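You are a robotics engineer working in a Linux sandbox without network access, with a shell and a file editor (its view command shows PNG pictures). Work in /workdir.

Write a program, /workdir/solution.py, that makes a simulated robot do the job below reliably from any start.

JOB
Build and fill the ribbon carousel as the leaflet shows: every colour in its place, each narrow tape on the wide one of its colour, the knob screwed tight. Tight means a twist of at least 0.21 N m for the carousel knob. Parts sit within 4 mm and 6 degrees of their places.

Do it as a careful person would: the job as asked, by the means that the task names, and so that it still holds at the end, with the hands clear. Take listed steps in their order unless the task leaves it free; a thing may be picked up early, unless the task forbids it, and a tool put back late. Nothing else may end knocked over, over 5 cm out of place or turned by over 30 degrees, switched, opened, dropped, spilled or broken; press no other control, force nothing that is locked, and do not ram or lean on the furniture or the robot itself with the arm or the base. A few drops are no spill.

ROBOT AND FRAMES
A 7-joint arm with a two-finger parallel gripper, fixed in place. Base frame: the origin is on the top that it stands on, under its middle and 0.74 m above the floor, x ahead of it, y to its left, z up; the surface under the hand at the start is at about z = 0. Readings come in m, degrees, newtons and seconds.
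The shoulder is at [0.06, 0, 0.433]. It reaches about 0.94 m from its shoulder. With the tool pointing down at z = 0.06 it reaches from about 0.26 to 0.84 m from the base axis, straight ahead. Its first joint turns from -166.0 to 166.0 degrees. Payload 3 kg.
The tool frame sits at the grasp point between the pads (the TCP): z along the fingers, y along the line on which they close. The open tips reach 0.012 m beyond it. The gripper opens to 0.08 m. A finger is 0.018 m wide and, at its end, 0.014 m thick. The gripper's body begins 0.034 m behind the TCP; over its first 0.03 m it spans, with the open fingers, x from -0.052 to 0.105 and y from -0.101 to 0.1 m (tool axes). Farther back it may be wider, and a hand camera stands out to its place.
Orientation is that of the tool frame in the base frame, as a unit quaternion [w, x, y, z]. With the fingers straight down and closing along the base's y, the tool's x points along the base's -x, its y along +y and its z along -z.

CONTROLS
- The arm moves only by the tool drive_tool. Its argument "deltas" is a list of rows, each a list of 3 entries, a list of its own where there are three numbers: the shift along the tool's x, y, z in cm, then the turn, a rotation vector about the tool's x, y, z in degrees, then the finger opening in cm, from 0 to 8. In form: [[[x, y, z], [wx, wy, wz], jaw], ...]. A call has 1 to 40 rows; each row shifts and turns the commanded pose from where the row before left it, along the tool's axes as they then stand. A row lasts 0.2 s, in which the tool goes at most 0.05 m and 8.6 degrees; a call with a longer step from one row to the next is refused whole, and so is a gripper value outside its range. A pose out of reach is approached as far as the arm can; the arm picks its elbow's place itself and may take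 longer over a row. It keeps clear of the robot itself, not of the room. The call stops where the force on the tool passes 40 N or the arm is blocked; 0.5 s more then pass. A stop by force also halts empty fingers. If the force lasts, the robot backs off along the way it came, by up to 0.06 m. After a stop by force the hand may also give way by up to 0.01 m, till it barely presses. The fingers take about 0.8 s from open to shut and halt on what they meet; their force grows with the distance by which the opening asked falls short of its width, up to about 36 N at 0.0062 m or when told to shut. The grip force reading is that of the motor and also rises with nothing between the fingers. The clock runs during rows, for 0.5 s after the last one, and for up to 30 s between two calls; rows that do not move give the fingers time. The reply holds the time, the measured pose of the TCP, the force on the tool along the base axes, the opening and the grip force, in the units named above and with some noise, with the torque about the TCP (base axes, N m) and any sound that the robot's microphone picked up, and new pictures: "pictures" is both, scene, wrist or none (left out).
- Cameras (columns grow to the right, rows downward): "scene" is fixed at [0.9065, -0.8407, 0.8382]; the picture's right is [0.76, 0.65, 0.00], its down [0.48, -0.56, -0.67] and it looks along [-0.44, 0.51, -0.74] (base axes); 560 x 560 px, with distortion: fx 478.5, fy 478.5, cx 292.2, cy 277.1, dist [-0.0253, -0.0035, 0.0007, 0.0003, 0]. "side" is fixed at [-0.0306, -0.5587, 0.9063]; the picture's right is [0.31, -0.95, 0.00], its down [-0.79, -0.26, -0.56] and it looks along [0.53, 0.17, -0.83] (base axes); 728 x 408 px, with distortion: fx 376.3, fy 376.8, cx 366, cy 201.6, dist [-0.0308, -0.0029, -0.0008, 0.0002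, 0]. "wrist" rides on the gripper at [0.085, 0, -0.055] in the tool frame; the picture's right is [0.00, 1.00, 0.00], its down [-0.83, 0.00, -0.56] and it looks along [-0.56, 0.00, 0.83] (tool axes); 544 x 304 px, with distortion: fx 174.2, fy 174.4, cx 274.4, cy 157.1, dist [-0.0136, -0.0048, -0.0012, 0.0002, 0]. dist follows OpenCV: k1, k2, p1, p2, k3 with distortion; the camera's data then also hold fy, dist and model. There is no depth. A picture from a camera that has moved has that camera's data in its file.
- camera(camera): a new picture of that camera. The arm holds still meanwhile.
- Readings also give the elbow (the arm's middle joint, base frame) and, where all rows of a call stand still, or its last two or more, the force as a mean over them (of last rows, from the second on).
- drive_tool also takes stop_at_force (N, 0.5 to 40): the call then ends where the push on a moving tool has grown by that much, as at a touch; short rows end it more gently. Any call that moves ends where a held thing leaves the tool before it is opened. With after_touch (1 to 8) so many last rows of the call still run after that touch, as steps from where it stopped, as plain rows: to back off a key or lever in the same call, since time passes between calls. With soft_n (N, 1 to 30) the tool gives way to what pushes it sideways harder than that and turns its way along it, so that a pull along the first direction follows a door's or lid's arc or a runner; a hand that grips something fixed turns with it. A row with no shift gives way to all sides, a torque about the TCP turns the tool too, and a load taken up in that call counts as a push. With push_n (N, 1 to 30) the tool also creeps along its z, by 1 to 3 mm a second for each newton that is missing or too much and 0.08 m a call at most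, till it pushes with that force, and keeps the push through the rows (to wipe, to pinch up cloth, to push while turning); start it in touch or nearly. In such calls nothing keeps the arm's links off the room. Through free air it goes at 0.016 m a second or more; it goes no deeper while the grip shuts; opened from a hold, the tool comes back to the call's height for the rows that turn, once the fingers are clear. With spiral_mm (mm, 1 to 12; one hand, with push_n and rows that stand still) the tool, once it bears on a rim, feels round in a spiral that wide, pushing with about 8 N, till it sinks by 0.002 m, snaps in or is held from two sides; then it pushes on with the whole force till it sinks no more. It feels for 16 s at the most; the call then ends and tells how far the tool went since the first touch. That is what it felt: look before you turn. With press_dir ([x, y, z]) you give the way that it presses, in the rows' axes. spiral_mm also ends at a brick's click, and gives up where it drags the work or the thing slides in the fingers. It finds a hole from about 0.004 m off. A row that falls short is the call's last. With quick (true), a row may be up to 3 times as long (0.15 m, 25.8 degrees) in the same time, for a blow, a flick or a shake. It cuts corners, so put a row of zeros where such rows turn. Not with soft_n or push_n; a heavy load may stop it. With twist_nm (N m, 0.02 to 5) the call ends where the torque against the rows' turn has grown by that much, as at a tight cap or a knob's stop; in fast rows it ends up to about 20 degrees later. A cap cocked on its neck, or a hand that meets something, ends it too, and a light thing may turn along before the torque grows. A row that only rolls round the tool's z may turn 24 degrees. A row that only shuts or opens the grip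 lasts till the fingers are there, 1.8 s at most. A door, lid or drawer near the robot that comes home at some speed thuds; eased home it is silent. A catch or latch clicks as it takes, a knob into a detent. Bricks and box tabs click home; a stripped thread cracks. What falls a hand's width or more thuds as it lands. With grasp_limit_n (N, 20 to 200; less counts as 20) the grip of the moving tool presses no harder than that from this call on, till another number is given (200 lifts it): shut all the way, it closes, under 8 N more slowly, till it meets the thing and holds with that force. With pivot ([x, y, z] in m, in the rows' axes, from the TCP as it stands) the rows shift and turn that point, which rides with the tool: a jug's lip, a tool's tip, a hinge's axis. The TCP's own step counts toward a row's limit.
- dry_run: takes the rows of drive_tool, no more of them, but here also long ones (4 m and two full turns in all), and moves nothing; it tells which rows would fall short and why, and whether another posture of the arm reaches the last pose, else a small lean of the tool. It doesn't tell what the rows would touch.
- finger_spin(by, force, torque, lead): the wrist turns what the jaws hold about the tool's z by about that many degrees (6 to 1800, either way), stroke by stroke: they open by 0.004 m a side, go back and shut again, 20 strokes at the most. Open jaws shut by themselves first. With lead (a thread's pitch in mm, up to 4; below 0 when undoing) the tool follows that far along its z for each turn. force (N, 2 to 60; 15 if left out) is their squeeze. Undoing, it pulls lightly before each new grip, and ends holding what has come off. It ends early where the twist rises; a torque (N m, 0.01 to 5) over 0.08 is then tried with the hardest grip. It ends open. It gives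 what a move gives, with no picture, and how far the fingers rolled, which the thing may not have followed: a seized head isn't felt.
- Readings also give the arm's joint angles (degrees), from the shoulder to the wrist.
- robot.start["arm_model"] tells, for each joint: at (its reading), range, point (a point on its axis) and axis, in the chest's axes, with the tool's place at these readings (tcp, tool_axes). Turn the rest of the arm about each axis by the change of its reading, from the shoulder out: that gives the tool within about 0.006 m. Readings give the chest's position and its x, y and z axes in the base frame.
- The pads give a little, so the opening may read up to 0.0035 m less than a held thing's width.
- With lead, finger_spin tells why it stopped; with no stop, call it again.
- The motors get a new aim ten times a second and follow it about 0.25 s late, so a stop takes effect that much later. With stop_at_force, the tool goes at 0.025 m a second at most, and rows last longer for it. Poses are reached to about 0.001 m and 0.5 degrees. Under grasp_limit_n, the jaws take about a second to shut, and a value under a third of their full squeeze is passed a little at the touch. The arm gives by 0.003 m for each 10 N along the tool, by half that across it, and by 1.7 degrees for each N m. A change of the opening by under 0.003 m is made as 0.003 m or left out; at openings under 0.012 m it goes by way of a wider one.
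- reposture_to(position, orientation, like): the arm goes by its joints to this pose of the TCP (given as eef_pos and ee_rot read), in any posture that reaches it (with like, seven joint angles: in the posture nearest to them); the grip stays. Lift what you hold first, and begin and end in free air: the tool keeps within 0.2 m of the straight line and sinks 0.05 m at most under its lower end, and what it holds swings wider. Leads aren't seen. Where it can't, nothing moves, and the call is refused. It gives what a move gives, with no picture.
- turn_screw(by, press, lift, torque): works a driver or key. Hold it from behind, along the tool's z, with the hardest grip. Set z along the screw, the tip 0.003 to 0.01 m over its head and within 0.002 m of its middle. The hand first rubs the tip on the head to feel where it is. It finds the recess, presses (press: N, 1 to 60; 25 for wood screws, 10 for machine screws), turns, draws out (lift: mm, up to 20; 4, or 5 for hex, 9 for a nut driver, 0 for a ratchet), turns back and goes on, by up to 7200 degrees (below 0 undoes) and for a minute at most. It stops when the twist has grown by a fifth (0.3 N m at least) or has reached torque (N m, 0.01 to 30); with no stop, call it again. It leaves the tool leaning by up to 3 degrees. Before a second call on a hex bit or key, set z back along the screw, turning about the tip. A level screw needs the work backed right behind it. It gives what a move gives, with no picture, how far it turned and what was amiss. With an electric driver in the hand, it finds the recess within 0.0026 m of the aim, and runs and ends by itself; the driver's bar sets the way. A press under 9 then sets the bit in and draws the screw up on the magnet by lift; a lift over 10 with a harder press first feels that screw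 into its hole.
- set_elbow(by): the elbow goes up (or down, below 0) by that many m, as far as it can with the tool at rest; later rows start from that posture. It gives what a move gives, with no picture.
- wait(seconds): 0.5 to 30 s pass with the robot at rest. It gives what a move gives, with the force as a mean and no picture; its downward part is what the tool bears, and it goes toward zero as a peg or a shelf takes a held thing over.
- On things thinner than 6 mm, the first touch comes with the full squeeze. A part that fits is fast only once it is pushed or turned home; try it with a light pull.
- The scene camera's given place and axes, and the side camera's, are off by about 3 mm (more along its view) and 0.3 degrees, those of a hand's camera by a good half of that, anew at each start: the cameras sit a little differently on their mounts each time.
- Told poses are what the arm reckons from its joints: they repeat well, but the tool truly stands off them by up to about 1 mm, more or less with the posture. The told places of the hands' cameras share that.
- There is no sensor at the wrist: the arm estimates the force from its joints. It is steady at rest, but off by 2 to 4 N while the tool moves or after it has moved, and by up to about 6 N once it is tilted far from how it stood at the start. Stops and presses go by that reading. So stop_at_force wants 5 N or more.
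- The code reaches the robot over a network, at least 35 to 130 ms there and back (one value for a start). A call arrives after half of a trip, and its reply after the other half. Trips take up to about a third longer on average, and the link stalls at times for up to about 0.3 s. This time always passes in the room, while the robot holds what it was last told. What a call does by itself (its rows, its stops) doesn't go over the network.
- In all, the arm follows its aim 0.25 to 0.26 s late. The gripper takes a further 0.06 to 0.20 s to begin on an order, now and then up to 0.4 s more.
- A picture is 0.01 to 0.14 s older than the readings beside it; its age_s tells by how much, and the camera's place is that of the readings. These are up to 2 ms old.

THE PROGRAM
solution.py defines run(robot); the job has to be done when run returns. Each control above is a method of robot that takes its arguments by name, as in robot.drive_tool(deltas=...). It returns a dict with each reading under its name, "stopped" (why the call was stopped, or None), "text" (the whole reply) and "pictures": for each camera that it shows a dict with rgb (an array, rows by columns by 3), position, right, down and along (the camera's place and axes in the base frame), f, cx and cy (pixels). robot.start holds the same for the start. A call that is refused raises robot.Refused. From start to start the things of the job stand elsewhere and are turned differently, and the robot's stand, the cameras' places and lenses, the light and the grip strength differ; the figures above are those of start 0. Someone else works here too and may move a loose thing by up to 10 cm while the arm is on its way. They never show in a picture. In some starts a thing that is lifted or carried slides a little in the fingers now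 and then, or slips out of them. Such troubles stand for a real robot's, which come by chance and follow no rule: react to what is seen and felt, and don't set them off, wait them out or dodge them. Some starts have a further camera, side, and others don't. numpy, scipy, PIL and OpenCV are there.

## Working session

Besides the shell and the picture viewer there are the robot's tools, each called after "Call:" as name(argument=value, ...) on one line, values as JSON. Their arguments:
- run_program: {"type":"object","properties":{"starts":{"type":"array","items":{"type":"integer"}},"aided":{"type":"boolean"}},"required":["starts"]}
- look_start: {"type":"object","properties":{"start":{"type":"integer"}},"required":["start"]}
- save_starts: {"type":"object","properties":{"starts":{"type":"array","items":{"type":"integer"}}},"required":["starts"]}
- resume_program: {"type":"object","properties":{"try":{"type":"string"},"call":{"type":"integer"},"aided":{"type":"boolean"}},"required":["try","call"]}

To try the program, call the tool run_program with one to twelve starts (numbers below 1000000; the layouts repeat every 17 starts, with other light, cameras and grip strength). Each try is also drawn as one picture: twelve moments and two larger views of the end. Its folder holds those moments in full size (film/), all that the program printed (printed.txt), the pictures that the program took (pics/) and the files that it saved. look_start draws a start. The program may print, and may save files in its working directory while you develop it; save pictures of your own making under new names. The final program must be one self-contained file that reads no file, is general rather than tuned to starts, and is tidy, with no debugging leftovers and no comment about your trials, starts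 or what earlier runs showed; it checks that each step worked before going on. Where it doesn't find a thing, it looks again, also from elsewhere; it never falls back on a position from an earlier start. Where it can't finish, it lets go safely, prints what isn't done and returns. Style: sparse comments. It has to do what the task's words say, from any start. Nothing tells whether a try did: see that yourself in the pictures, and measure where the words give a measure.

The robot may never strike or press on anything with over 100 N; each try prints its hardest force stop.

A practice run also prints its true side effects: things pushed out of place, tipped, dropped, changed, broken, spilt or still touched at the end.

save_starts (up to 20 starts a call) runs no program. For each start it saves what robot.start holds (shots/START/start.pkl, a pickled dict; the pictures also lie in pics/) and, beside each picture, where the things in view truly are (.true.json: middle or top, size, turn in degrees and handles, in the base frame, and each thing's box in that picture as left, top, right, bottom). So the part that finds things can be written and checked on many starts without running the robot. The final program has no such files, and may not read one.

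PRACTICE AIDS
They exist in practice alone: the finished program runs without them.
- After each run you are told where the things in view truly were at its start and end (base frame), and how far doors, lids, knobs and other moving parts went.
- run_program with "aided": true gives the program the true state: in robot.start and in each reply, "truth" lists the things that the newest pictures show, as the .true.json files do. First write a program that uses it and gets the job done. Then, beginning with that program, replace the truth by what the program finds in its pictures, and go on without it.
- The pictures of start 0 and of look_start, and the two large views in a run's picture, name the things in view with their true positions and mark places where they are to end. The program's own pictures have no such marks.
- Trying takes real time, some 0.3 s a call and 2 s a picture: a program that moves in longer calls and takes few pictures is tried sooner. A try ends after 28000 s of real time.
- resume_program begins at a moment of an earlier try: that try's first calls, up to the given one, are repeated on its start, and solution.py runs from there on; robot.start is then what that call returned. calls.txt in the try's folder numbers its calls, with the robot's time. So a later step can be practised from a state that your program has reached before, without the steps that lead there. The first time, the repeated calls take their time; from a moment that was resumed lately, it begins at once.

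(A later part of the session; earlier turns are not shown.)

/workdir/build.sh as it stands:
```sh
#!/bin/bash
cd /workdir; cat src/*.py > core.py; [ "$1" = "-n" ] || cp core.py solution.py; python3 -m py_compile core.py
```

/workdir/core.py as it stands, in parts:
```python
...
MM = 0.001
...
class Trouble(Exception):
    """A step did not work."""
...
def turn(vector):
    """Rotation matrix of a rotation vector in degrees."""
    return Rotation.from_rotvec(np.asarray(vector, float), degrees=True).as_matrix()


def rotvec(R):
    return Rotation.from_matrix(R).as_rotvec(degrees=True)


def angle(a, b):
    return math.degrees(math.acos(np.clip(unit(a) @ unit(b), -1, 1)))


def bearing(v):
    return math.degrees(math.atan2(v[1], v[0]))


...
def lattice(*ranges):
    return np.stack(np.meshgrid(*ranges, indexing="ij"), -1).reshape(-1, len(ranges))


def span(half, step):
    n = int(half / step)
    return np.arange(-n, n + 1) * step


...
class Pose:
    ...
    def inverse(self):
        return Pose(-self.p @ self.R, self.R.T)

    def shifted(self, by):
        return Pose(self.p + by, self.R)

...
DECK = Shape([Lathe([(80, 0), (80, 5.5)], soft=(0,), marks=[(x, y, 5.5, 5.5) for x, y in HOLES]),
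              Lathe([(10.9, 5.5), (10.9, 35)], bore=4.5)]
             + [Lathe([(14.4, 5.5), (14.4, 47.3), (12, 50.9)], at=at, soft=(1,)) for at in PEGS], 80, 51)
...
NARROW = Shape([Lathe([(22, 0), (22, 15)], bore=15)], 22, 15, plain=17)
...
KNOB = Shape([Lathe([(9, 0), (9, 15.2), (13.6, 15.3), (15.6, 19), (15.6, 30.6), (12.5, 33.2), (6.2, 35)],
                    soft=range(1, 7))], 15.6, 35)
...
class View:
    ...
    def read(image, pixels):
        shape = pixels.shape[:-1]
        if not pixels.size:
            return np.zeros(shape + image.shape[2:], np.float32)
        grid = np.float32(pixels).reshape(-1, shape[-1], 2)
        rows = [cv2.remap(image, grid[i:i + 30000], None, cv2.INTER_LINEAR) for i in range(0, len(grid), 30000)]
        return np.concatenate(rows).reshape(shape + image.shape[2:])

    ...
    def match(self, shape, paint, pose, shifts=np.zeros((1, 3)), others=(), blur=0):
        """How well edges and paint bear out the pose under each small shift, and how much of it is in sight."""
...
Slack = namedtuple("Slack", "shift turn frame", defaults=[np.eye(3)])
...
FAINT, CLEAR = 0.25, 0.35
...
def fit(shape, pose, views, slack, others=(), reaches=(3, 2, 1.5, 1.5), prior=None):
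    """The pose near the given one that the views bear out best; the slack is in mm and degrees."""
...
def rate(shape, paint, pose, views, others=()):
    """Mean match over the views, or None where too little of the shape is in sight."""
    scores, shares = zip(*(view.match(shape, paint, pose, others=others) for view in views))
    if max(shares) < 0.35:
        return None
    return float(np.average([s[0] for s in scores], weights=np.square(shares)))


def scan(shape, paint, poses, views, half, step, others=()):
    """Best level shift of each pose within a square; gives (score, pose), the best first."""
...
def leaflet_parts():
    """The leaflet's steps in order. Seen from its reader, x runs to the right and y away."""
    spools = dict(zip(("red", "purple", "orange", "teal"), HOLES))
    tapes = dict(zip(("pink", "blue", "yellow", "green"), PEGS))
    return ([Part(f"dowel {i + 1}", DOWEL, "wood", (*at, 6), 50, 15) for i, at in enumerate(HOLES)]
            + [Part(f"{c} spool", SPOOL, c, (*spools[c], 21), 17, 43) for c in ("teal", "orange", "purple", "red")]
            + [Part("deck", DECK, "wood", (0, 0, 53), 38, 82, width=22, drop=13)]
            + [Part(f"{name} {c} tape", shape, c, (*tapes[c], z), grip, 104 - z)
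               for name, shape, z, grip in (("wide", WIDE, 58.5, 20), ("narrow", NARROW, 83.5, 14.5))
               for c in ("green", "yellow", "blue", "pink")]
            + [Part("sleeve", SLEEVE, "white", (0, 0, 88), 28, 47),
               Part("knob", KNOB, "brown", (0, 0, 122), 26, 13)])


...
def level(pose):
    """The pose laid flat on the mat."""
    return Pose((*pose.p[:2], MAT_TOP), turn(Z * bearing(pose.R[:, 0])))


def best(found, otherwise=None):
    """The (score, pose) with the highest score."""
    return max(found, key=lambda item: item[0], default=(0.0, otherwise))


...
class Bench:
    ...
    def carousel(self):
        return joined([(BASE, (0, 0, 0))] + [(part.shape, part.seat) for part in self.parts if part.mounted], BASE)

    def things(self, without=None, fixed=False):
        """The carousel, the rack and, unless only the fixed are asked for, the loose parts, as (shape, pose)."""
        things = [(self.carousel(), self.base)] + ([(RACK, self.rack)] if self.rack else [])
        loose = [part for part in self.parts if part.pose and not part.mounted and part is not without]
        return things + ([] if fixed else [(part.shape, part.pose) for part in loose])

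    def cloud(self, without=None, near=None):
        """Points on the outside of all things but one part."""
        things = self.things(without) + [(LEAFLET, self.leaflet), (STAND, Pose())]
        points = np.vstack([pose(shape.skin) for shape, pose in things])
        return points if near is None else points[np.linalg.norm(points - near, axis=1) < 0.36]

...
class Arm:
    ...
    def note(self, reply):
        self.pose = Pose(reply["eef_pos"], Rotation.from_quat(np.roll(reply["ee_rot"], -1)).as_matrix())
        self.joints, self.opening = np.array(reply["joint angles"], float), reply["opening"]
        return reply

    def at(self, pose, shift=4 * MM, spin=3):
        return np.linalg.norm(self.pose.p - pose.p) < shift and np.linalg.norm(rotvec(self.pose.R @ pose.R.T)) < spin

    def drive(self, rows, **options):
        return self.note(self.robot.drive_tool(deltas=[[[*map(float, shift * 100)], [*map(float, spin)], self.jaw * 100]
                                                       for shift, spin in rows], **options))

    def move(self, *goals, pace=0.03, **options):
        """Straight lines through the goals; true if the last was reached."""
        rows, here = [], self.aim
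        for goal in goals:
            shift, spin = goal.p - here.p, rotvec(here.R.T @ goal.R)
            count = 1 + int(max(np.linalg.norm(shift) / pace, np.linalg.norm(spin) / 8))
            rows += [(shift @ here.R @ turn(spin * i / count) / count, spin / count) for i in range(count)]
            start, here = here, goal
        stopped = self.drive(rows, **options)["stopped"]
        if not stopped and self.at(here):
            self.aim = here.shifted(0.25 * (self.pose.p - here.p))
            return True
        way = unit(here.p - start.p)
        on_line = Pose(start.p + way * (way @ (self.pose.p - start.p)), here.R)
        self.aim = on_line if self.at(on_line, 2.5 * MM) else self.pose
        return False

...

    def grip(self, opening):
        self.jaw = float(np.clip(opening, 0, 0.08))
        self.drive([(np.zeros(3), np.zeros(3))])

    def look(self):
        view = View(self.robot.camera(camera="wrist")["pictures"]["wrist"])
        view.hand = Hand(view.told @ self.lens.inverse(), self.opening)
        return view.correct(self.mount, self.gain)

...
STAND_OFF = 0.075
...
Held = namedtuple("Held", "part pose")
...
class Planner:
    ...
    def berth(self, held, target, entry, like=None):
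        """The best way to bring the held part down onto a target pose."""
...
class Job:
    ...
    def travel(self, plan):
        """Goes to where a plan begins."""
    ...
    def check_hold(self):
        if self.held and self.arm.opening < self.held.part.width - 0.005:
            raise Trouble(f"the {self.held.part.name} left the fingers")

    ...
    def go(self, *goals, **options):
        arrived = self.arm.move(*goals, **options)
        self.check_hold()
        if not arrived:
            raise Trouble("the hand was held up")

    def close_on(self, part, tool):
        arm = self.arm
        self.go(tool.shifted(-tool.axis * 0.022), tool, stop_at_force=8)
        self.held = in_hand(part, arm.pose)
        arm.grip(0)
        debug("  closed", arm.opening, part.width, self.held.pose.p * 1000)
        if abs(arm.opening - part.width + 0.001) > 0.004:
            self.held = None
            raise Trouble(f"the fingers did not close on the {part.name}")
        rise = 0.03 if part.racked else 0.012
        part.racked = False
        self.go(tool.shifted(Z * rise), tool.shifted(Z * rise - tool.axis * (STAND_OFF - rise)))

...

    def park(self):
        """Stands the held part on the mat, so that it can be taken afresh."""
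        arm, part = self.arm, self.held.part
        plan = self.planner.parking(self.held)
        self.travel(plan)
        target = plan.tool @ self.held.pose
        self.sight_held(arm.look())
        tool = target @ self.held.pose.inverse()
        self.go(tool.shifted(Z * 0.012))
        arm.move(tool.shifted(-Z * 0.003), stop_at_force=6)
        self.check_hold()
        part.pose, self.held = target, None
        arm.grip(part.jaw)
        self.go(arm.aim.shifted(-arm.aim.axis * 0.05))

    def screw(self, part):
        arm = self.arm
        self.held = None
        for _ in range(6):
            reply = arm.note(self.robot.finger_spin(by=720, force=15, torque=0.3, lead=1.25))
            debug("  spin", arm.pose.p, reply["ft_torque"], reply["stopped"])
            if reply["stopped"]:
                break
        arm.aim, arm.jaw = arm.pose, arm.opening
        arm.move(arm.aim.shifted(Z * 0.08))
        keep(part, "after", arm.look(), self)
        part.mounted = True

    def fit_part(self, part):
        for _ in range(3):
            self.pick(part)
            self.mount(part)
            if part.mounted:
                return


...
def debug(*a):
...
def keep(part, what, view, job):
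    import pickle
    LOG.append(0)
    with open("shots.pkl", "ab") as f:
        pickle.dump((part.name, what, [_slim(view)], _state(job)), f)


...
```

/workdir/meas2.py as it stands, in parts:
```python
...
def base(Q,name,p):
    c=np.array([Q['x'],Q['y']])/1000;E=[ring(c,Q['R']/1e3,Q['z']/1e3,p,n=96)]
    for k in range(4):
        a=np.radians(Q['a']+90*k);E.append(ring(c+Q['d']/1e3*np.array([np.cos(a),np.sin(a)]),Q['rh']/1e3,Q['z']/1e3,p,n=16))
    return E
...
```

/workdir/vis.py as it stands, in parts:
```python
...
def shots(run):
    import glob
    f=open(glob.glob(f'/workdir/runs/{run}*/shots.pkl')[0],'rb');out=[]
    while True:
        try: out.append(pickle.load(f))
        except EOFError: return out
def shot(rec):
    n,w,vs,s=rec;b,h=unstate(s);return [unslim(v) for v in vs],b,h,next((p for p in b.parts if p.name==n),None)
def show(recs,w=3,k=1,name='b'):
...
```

```bash
cd /workdir && python3 -c "
from vis import *
r=shots('012');show(r[-6:])"; tail -22 runs/012_start14/calls.txt | tr '\n' ';'; ls -l --time-style=full-iso runs/012_start14/pics | awk '{print $7,$9}' | grep png | sed -n '1,3p;8,14p;30,40p'
```

```text
92 133.6 s drive_tool;93 136.5 s drive_tool;94 137.5 s drive_tool;95 138.6 s drive_tool;96 138.7 s camera;97 144.5 s drive_tool;98 145.9 s reposture_to;99 149.8 s reposture_to;100 149.8 s camera;101 155.1 s drive_tool;102 155.2 s camera;103 157.0 s drive_tool;104 158.7 s drive_tool;105 160.2 s drive_tool;106 164.6 s reposture_to;107 166.4 s reposture_to;108 166.5 s camera;109 167.4 s drive_tool;110 169.8 s drive_tool;111 186.9 s drive_tool;112 188.7 s drive_tool;113 189.7 s drive_tool;00:00:00.000000000 000_scene.png
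00:00:00.000000000 000_side.png
00:00:00.000000000 000_wrist.png
00:00:00.000000000 012_wrist.png
00:00:00.000000000 015_wrist.png
00:00:00.000000000 019_wrist.png
00:00:00.000000000 021_wrist.png
00:00:00.000000000 029_wrist.png
00:00:00.000000000 035_wrist.png
00:00:00.000000000 038_wrist.png
00:00:00.000000000 121_wrist.png
00:00:00.000000000 124_wrist.png
00:00:00.000000000 131_wrist.png
```

View /workdir/view/b.png

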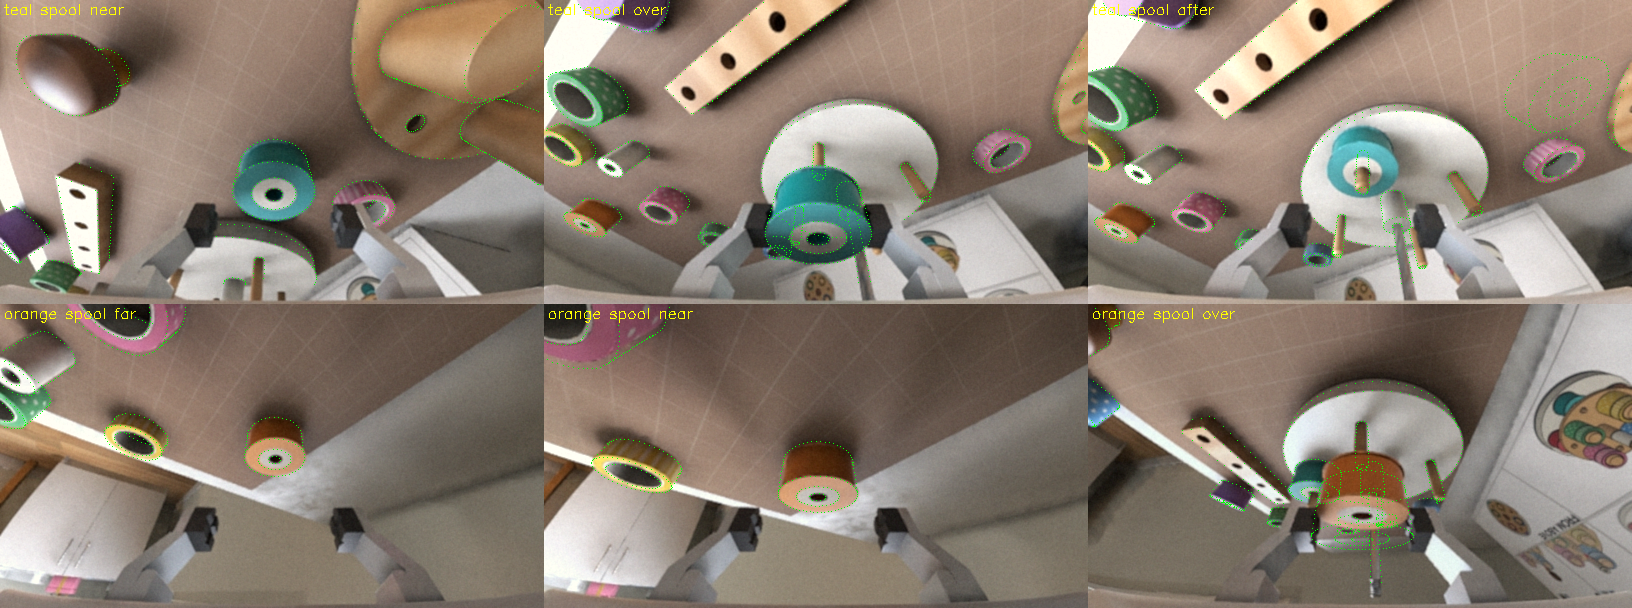

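```bash
cd /workdir && python3 - <<'E'
s=open('src/c_world.py').read()
s=s.replace('(*at, 6), 50, 15)','(*at, 6), 45, 15)').replace('21), 17, 43)','21), 15, 43)').replace('WIDE, 58.5, 20), ("narrow", NARROW, 83.5, 14.5)','WIDE, 58.5, 16), ("narrow", NARROW, 83.5, 14.2)').replace('(0, 0, 88), 28, 47)','(0, 0, 88), 24, 47)').replace('(0, 0, 122), 26, 13)','(0, 0, 122), 24.5, 13)')
open('src/c_world.py','w').write(s)

s=open('src/d_arm.py').read()
s=s.replace('''        stopped = self.drive(rows, **options)["stopped"]
        if not stopped and self.at(here):
            self.aim = here.shifted(0.25 * (self.pose.p - here.p))
            return True
''','''        reply = self.drive(rows, **options)
        if not reply["stopped"] and self.at(here, 8 * MM):
            self.aim = here.shifted((self.pose.p - here.p) * (0.25 if self.at(here, 2.5 * MM) else 1))
            if not self.at(here, 2.5 * MM): debug("   OFF", (self.pose.p - here.p) * 1000)
            return True
        if "as much as" not in (reply["stopped"] or ""): debug("   SHORT", (self.pose.p - here.p) * 1000, reply["stopped"], self.joints.round(), reply["text"][-300:] if not reply["stopped"] else "")
''').replace('''    def grip(self''','''    def feel_in(self, force):
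        """Presses down and feels round for the way in."""
        reply = self.drive([(np.zeros(3), np.zeros(3))] * 2, push_n=force, spiral_mm=3, press_dir=(-Z @ self.aim.R).tolist())
        debug("  spiral", reply["stopped"])
        self.aim = self.pose

    def grip(self''')
open('src/d_arm.py','w').write(s)

s=open('src/f_job.py').read()
a=s.index('        rise = 0.03 if');b=s.index('    def park(')
s=s[:a]+'''        cloud = self.bench.cloud(part)
        pin = cloud[np.linalg.norm((cloud - part.pose.p)[:, :2], axis=1) < part.shape.radius + 0.004, 2]
        rise = 0.012 + max(pin.max(initial=0) - part.pose.p[2], 0)
        part.pose, part.racked = None, False
        self.go(tool.shifted(Z * rise), tool.shifted(Z * rise - tool.axis * max(STAND_OFF - rise, 0.002)))

    def sight_held(self, view):
        """Measures how the held part sits in the fingers; it may have slid or swung between them."""
        part, tool = self.held.part, view.hand.pose
        shape, before = part.shape, tool @ self.held.pose
        slack = Slack((1, 0.2, 0.4), (0.1, 1, 1 if shape is DECK else 0.01), tool.R)

        def tried(pose):
            pose = fit(shape, pose, [view], slack, reaches=(5, 3, 2, 1.5, 1.5))
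            return rate(shape, None, pose, [view]) or 0.0, pose

        found = [tried(before)]
        if found[0][0] < 0.55:
            guesses = []
            for x, z, pitch in lattice((-0.005, 0, 0.005), np.arange(-0.004, 0.021, 0.003), (-20, -10, 0, 10, 20)):
                pose = tool @ Pose((x, 0, z), turn(Y * pitch)) @ self.held.pose
                shifts = lattice(span(0.003, 0.001), [0.0], [0.0]) @ tool.R.T
                scores = view.match(shape, None, pose, shifts, blur=1.0)[0]
                guesses.append((scores.max(), pose.shifted(shifts[scores.argmax()])))
            found += [tried(pose) for _, pose in sorted(guesses, key=lambda item: -item[0])[:4]]
        score, pose = best(found)
        debug("  held", score, (pose(shape.middle) - before(shape.middle)) @ tool.R * 1000, rotvec(pose.R @ before.R.T) @ tool.R)
        if score > FAINT:
            self.held = Held(part, tool.inverse() @ pose)

    def sight_carousel(self, view):
        """Finds the carousel again, near its last place or farther off; true if it was seen."""
        bench = self.bench
        others = [(self.held.part.shape, view.hand.pose @ self.held.pose)] if self.held else []
        shape = bench.carousel()

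        def tried(pose):
            pose = level(fit(shape, pose, [view], Slack((2, 2, 0.01), (0.01, 0.01, 0.5)), others))
            return rate(shape, None, pose, [view], others) or 0.0, pose

        score, pose = tried(bench.base)
        if score < 0.45:
            guesses = [Pose(bench.base.p + shift, turn(Z * spin) @ bench.base.R)
                       for shift in lattice(span(0.11, 0.035), span(0.11, 0.035), [0.0]) for spin in (-24, -12, 0, 12, 24)]
            found = scan(shape, None, guesses, [view], 0.018, 0.002, others)[:4]
            score, pose = best([(score, pose)] + [tried(tried(guess)[1]) for _, guess in found])
        debug("  base", score, (pose.p - bench.base.p) * 1000, rotvec(pose.R @ bench.base.R.T)[2])
        if score > FAINT:
            bench.base = pose
        return score > FAINT

    def hover(self, part):
        """Brings the held part over its seat; gives the pose of the tool that seats it, or None if none does."""
        arm, bench = self.arm, self.bench
        plan = None
        for _ in range(5):
            first = plan is None
            plan = self.planner.berth(self.held, bench.seat(part), part.entry, plan and plan.tool)
            if plan is None:
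                return None
            if not first and arm.at(plan.ready, 0.008, 6):
                return plan.tool
            debug(" berth", plan.cost, bearing(plan.tool.R[:, 0]))
            self.travel(plan)
            view = arm.look()
            keep(part, "over", view, self)
            self.sight_held(view)
            if not self.sight_carousel(view):
                raise Trouble("the carousel is not to be seen")
        raise Trouble(f"the {part.name} does not keep still in the fingers")

    def lower(self, part, tool):
        """Lowers the held part until it bears; true if it has found its pin or hole."""
        arm = self.arm
        rim = tool.p[2] + part.entry - 0.005
        self.go(tool.shifted(Z * (part.entry + 0.006)))
        arm.move(tool.shifted(Z * (part.drop - 0.003)), stop_at_force=7)
        self.check_hold()
        debug("  gap", (arm.pose.p - tool.p) * 1000)
        if arm.pose.p[2] > rim and part.shape is not KNOB:
            arm.feel_in(8)
            self.check_hold()
            debug("  gap", (arm.pose.p - tool.p) * 1000)
        return arm.pose.p[2] < rim or part.shape is KNOB

    def let_go(self, opening):
        self.held = None
        self.arm.grip(opening)
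        self.go(self.arm.aim.shifted(Z * 0.05))

    def mount(self, part):
        """Puts the held part in its place, or on the mat if it can't go there from this hold."""
        for _ in range(3):
            tool = self.hover(part)
            if tool is None:
                break
            if self.lower(part, tool):
                if part.shape is KNOB:
                    self.screw(part)
                self.let_go(part.width + 0.008)
                return self.inspect(part)
            self.go(self.arm.aim.shifted(Z * 0.015))
        self.park()

    def inspect(self, part):
        """Sees whether a part that was let go sits on its seat."""
        bench, view = self.bench, self.arm.look()
        keep(part, "after", view, self)
        self.sight_carousel(view)
        seat, others = bench.seat(part), bench.things(fixed=True)
        found = []
        for lift in (0, *np.arange(0.006, part.entry + 0.005, 0.006)):
            pose = fit(part.shape, seat.shifted(Z * lift), [view], Slack((0.5, 0.5, 1), (0.5, 0.5, 0.5)), others)
            found.append((rate(part.shape, part.paint, pose, [view], others) or 0.0, pose))
            if found[0][0] > 0.55:
                break
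        score, pose = best(found)
        debug("  after", score, (pose.p - seat.p) * 1000, angle(pose.axis, Z), found[0][0])
        part.mounted = score > FAINT and np.linalg.norm(pose.p - seat.p) < 0.0035
        part.pose = pose if score > FAINT and not part.mounted else None

'''+s[b:]
a=s.index('    def screw(');b=s.index('    def fit_part(')
s=s[:a]+'''    def screw(self, part):
        arm = self.arm
        self.held = None
        for _ in range(6):
            reply = arm.note(self.robot.finger_spin(by=720, force=15, torque=0.3, lead=1.25))
            debug("  spin", arm.pose.p, reply["ft_torque"], reply["stopped"])
            if reply["stopped"]:
                break
        arm.aim, arm.jaw = arm.pose, arm.opening

'''+s[b:]
s=s.replace('''        part.pose, self.held = target, None
        arm.grip(part.jaw)
        self.go(arm.aim.shifted(-arm.aim.axis * 0.05))
''','''        part.pose = target
        self.let_go(part.jaw)
''')
open('src/f_job.py','w').write(s)
E
./build.sh; python3 -c "
from vis import *
import core,time,types
core.debug=print
r=shots('012')
for rec in r:
  if rec[1]=='over':
    vs,b,h,p=shot(rec);j=types.SimpleNamespace(held=h,bench=b);t=time.time();Job.sight_held(j,vs[0]);Job.sight_carousel(j,vs[0]);print(time.time()-t)
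" | tail -6
```

```text
  held 0.8034861802377673 [-0.59473802  0.07202862  0.21295097] [2.69383472e-02 1.07170936e-01 8.02819497e-07]
  base 0.7490737162688911 [-0.54365566 -0.56147115 -0.00241962] 0.6840424871784916
0.06029868125915527
  held 0.7434802883601681 [ 1.92423429 -0.09689542 13.41628732] [-4.04796637e-02  2.49519733e-01  1.32125535e-04]
  base 0.7075656811542325 [-0.32149417 -0.24392477 -0.00241962] 0.5754457232432935
0.3417854309082031
```

Call:
run_program(starts=[14,7])

```text
start 14: the program crashed; ended at 252 s after 161 calls; force stops 0; side effects: none; picture: runs/013_start14/film.png
truly, at the start (base frame, m): spool dowel middle [0.342, -0.478, 0.038], turned 0.0 degrees; ribbon spool middle [0.049, -0.447, 0.022], turned 179.0 degrees; spool dowel middle [0.387, -0.478, 0.038], turned 0.0 degrees; ribbon spool middle [0.462, -0.55, 0.02], turned 17.0 degrees; spool dowel middle [0.432, -0.478, 0.038], turned 0.0 degrees; ribbon spool middle [0.747, -0.44, 0.022], turned 3.0 degrees; spool dowel middle [0.477, -0.478, 0.038], turned 0.0 degrees; ribbon spool middle [0.26, -0.358, 0.022], turned 0.0 degrees; carousel deck middle [0.12, -0.303, 0.035], turned 0.0 degrees; wide washi tape roll middle [0.626, -0.403, 0.022], turned -18.0 degrees; narrow washi tape roll middle [0.252, -0.277, 0.017], turned -128.0 degrees; wide washi tape roll middle [0.284, -0.56, 0.018], turned 57.0 degrees; narrow washi tape roll middle [0.568, -0.245, 0.017], turned -7.0 degrees; wide washi tape roll middle [0.769, -0.233, 0.022], turned 58.0 degrees; narrow washi tape roll middle [0.647, -0.515, 0.017], turned -14.0 degrees; wide washi tape roll middle [0.559, -0.523, 0.022], turned -96.0 degrees
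truly, at the end (base frame, m): spool dowel middle [0.471, -0.323, 0.044], turned 125.0 degrees; ribbon spool middle [0.471, -0.323, 0.044], turned 100.0 degrees; spool dowel middle [0.409, -0.261, 0.044], turned 177.0 degrees; ribbon spool middle [0.408, -0.262, 0.044], turned -126.0 degrees; spool dowel middle [0.347, -0.324, 0.044], turned -10.0 degrees; ribbon spool middle [0.346, -0.323, 0.044], turned 43.0 degrees; spool dowel middle [0.41, -0.385, 0.044], turned 50.0 degrees; ribbon spool middle [0.409, -0.386, 0.044], turned 21.0 degrees; carousel deck middle [0.12, -0.304, 0.035], turned 3.0 degrees; wide washi tape roll middle [0.626, -0.403, 0.022], turned -18.0 degrees; narrow washi tape roll middle [0.252, -0.277, 0.017], turned -128.0 degrees; wide washi tape roll middle [0.284, -0.56, 0.018], turned 57.0 degrees; narrow washi tape roll middle [0.568, -0.245, 0.017], turned -7.0 degrees; wide washi tape roll middle [0.769, -0.233, 0.022], turned 58.0 degrees; narrow washi tape roll middle [0.647, -0.515, 0.017], turned -14.0 degrees; wide washi tape roll middle [0.559, -0.523, 0.022], turned -96.0 degrees
Traceback (most recent call last):
  File "solution.py", line 1450, in run
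    job.fit_part(part)
    ~~~~~~~~~~~~^^^^^^
  File "solution.py", line 1437, in fit_part
    self.pick(part)
    ~~~~~~~~~^^^^^^
  File "solution.py", line 1268, in pick
    return self.close_on(part, plan.tool.shifted(part.pose(part.shape.middle) - before))
           ~~~~~~~~~~~~~^^^^^^^^^^^^^^^^^^^^^^^^^^^^^^^^^^^^^^^^^^^^^^^^^^^^^^^^^^^^^^^^
  File "solution.py", line 1294, in close_on
    self.go(tool.shifted(Z * rise), tool.shifted(Z * rise - tool.axis * max(STAND_OFF - rise, 0.002)))
    ~~~~~~~^^^^^^^^^^^^^^^^^^^^^^^^^^^^^^^^^^^^^^^^^^^^^^^^^^^^^^^^^^^^^^^^^^^^^^^^^^^^^^^^^^^^^^^^^^^
  File "solution.py", line 1277, in go
    self.check_hold()
    ~~~~~~~~~~~~~~~^^
  File "solution.py", line 1183, in check_hold
    raise Trouble(f"the {self.held.part.name} left the fingers")
<run_path>.Trouble: the deck left the fingers

start 7: the program crashed; ended at 264 s after 166 calls; force stops 0; side effects: rc deck is still touched; picture: runs/013_start7/film.png
truly, at the start (base frame, m): spool dowel middle [0.545, -0.06, 0.038], turned 45.0 degrees; ribbon spool middle [0.421, -0.139, 0.022], turned 45.0 degrees; spool dowel middle [0.577, -0.029, 0.038], turned 45.0 degrees; ribbon spool middle [0.642, -0.045, 0.022], turned 125.0 degrees; spool dowel middle [0.608, 0.003, 0.038], turned 45.0 degrees; ribbon spool middle [0.576, 0.213, 0.022], turned 154.0 degrees; spool dowel middle [0.64, 0.035, 0.038], turned 45.0 degrees; ribbon spool middle [0.494, -0.189, 0.022], turned 80.0 degrees; carousel deck middle [0.264, -0.094, 0.035], turned 45.0 degrees; wide washi tape roll middle [0.764, 0.238, 0.022], turned 48.0 degrees; narrow washi tape roll middle [0.584, -0.109, 0.017], turned -164.0 degrees; wide washi tape roll middle [0.385, -0.031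, 0.022], turned 68.0 degrees; narrow washi tape roll middle [0.653, 0.414, 0.017], turned 113.0 degrees; wide washi tape roll middle [0.848, 0.208, 0.022], turned -47.0 degrees; narrow washi tape roll middle [0.768, 0.086, 0.017], turned -123.0 degrees; wide washi tape roll middle [0.676, 0.183, 0.022], turned -17.0 degrees
truly, at the end (base frame, m): spool dowel middle [0.526, 0.141, 0.044], turned 139.0 degrees; ribbon spool middle [0.525, 0.141, 0.044], turned 21.0 degrees; spool dowel middle [0.438, 0.139, 0.044], turned -140.0 degrees; ribbon spool middle [0.438, 0.139, 0.044], turned 2.0 degrees; spool dowel middle [0.44, 0.052, 0.044], turned 140.0 degrees; ribbon spool middle [0.441, 0.052, 0.044], turned 129.0 degrees; spool dowel middle [0.527, 0.053, 0.044], turned 111.0 degrees; ribbon spool middle [0.528, 0.052, 0.044], turned 95.0 degrees; carousel deck middle [0.469, 0.043, 0.188], turned 148.0 degrees; wide washi tape roll middle [0.764, 0.238, 0.022], turned 48.0 degrees; narrow washi tape roll middle [0.584, -0.109, 0.017], turned -164.0 degrees; wide washi tape roll middle [0.385, -0.031, 0.022], turned 68.0 degrees; narrow washi tape roll middle [0.653, 0.414, 0.017], turned 113.0 degrees; wide washi tape roll middle [0.848, 0.208, 0.022], turned -47.0 degrees; narrow washi tape roll middle [0.768, 0.086, 0.017], turned -123.0 degrees; wide washi tape roll middle [0.676, 0.183, 0.022], turned -17.0 degrees
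Traceback (most recent call last):
  File "solution.py", line 1450, in run
    job.fit_part(part)
    ~~~~~~~~~~~~^^^^^^
  File "solution.py", line 1438, in fit_part
    self.mount(part)
    ~~~~~~~~~~^^^^^^
  File "solution.py", line 1383, in mount
    tool = self.hover(part)
  File "solution.py", line 1358, in hover
    raise Trouble("the carousel is not to be seen")
<run_path>.Trouble: the carousel is not to be seen
```

```bash
cd /workdir; ls; ls runs; wc -l src/*.py
```

```text
__pycache__
build.sh
core.py
dev.py
kin.py
leaf.py
log.txt
meas.py
meas2.py
pics
runs
shots
solution.py
src
start0
t1.py
t2.py
t3.py
t4.py
tab.py
util.py
view
vis.py
002_start1
003_start0
004_start15
005_start15
006_start15
007_start15
008_start10
009_start10
010_start1
010_start3
011_start14
012_start14
013_start14
013_start7
  232 src/a_head.py
  271 src/b_see.py
  270 src/c_world.py
  137 src/d_arm.py
  241 src/e_plan.py
  299 src/f_job.py
   39 src/z_debug.py
 1489 total
```

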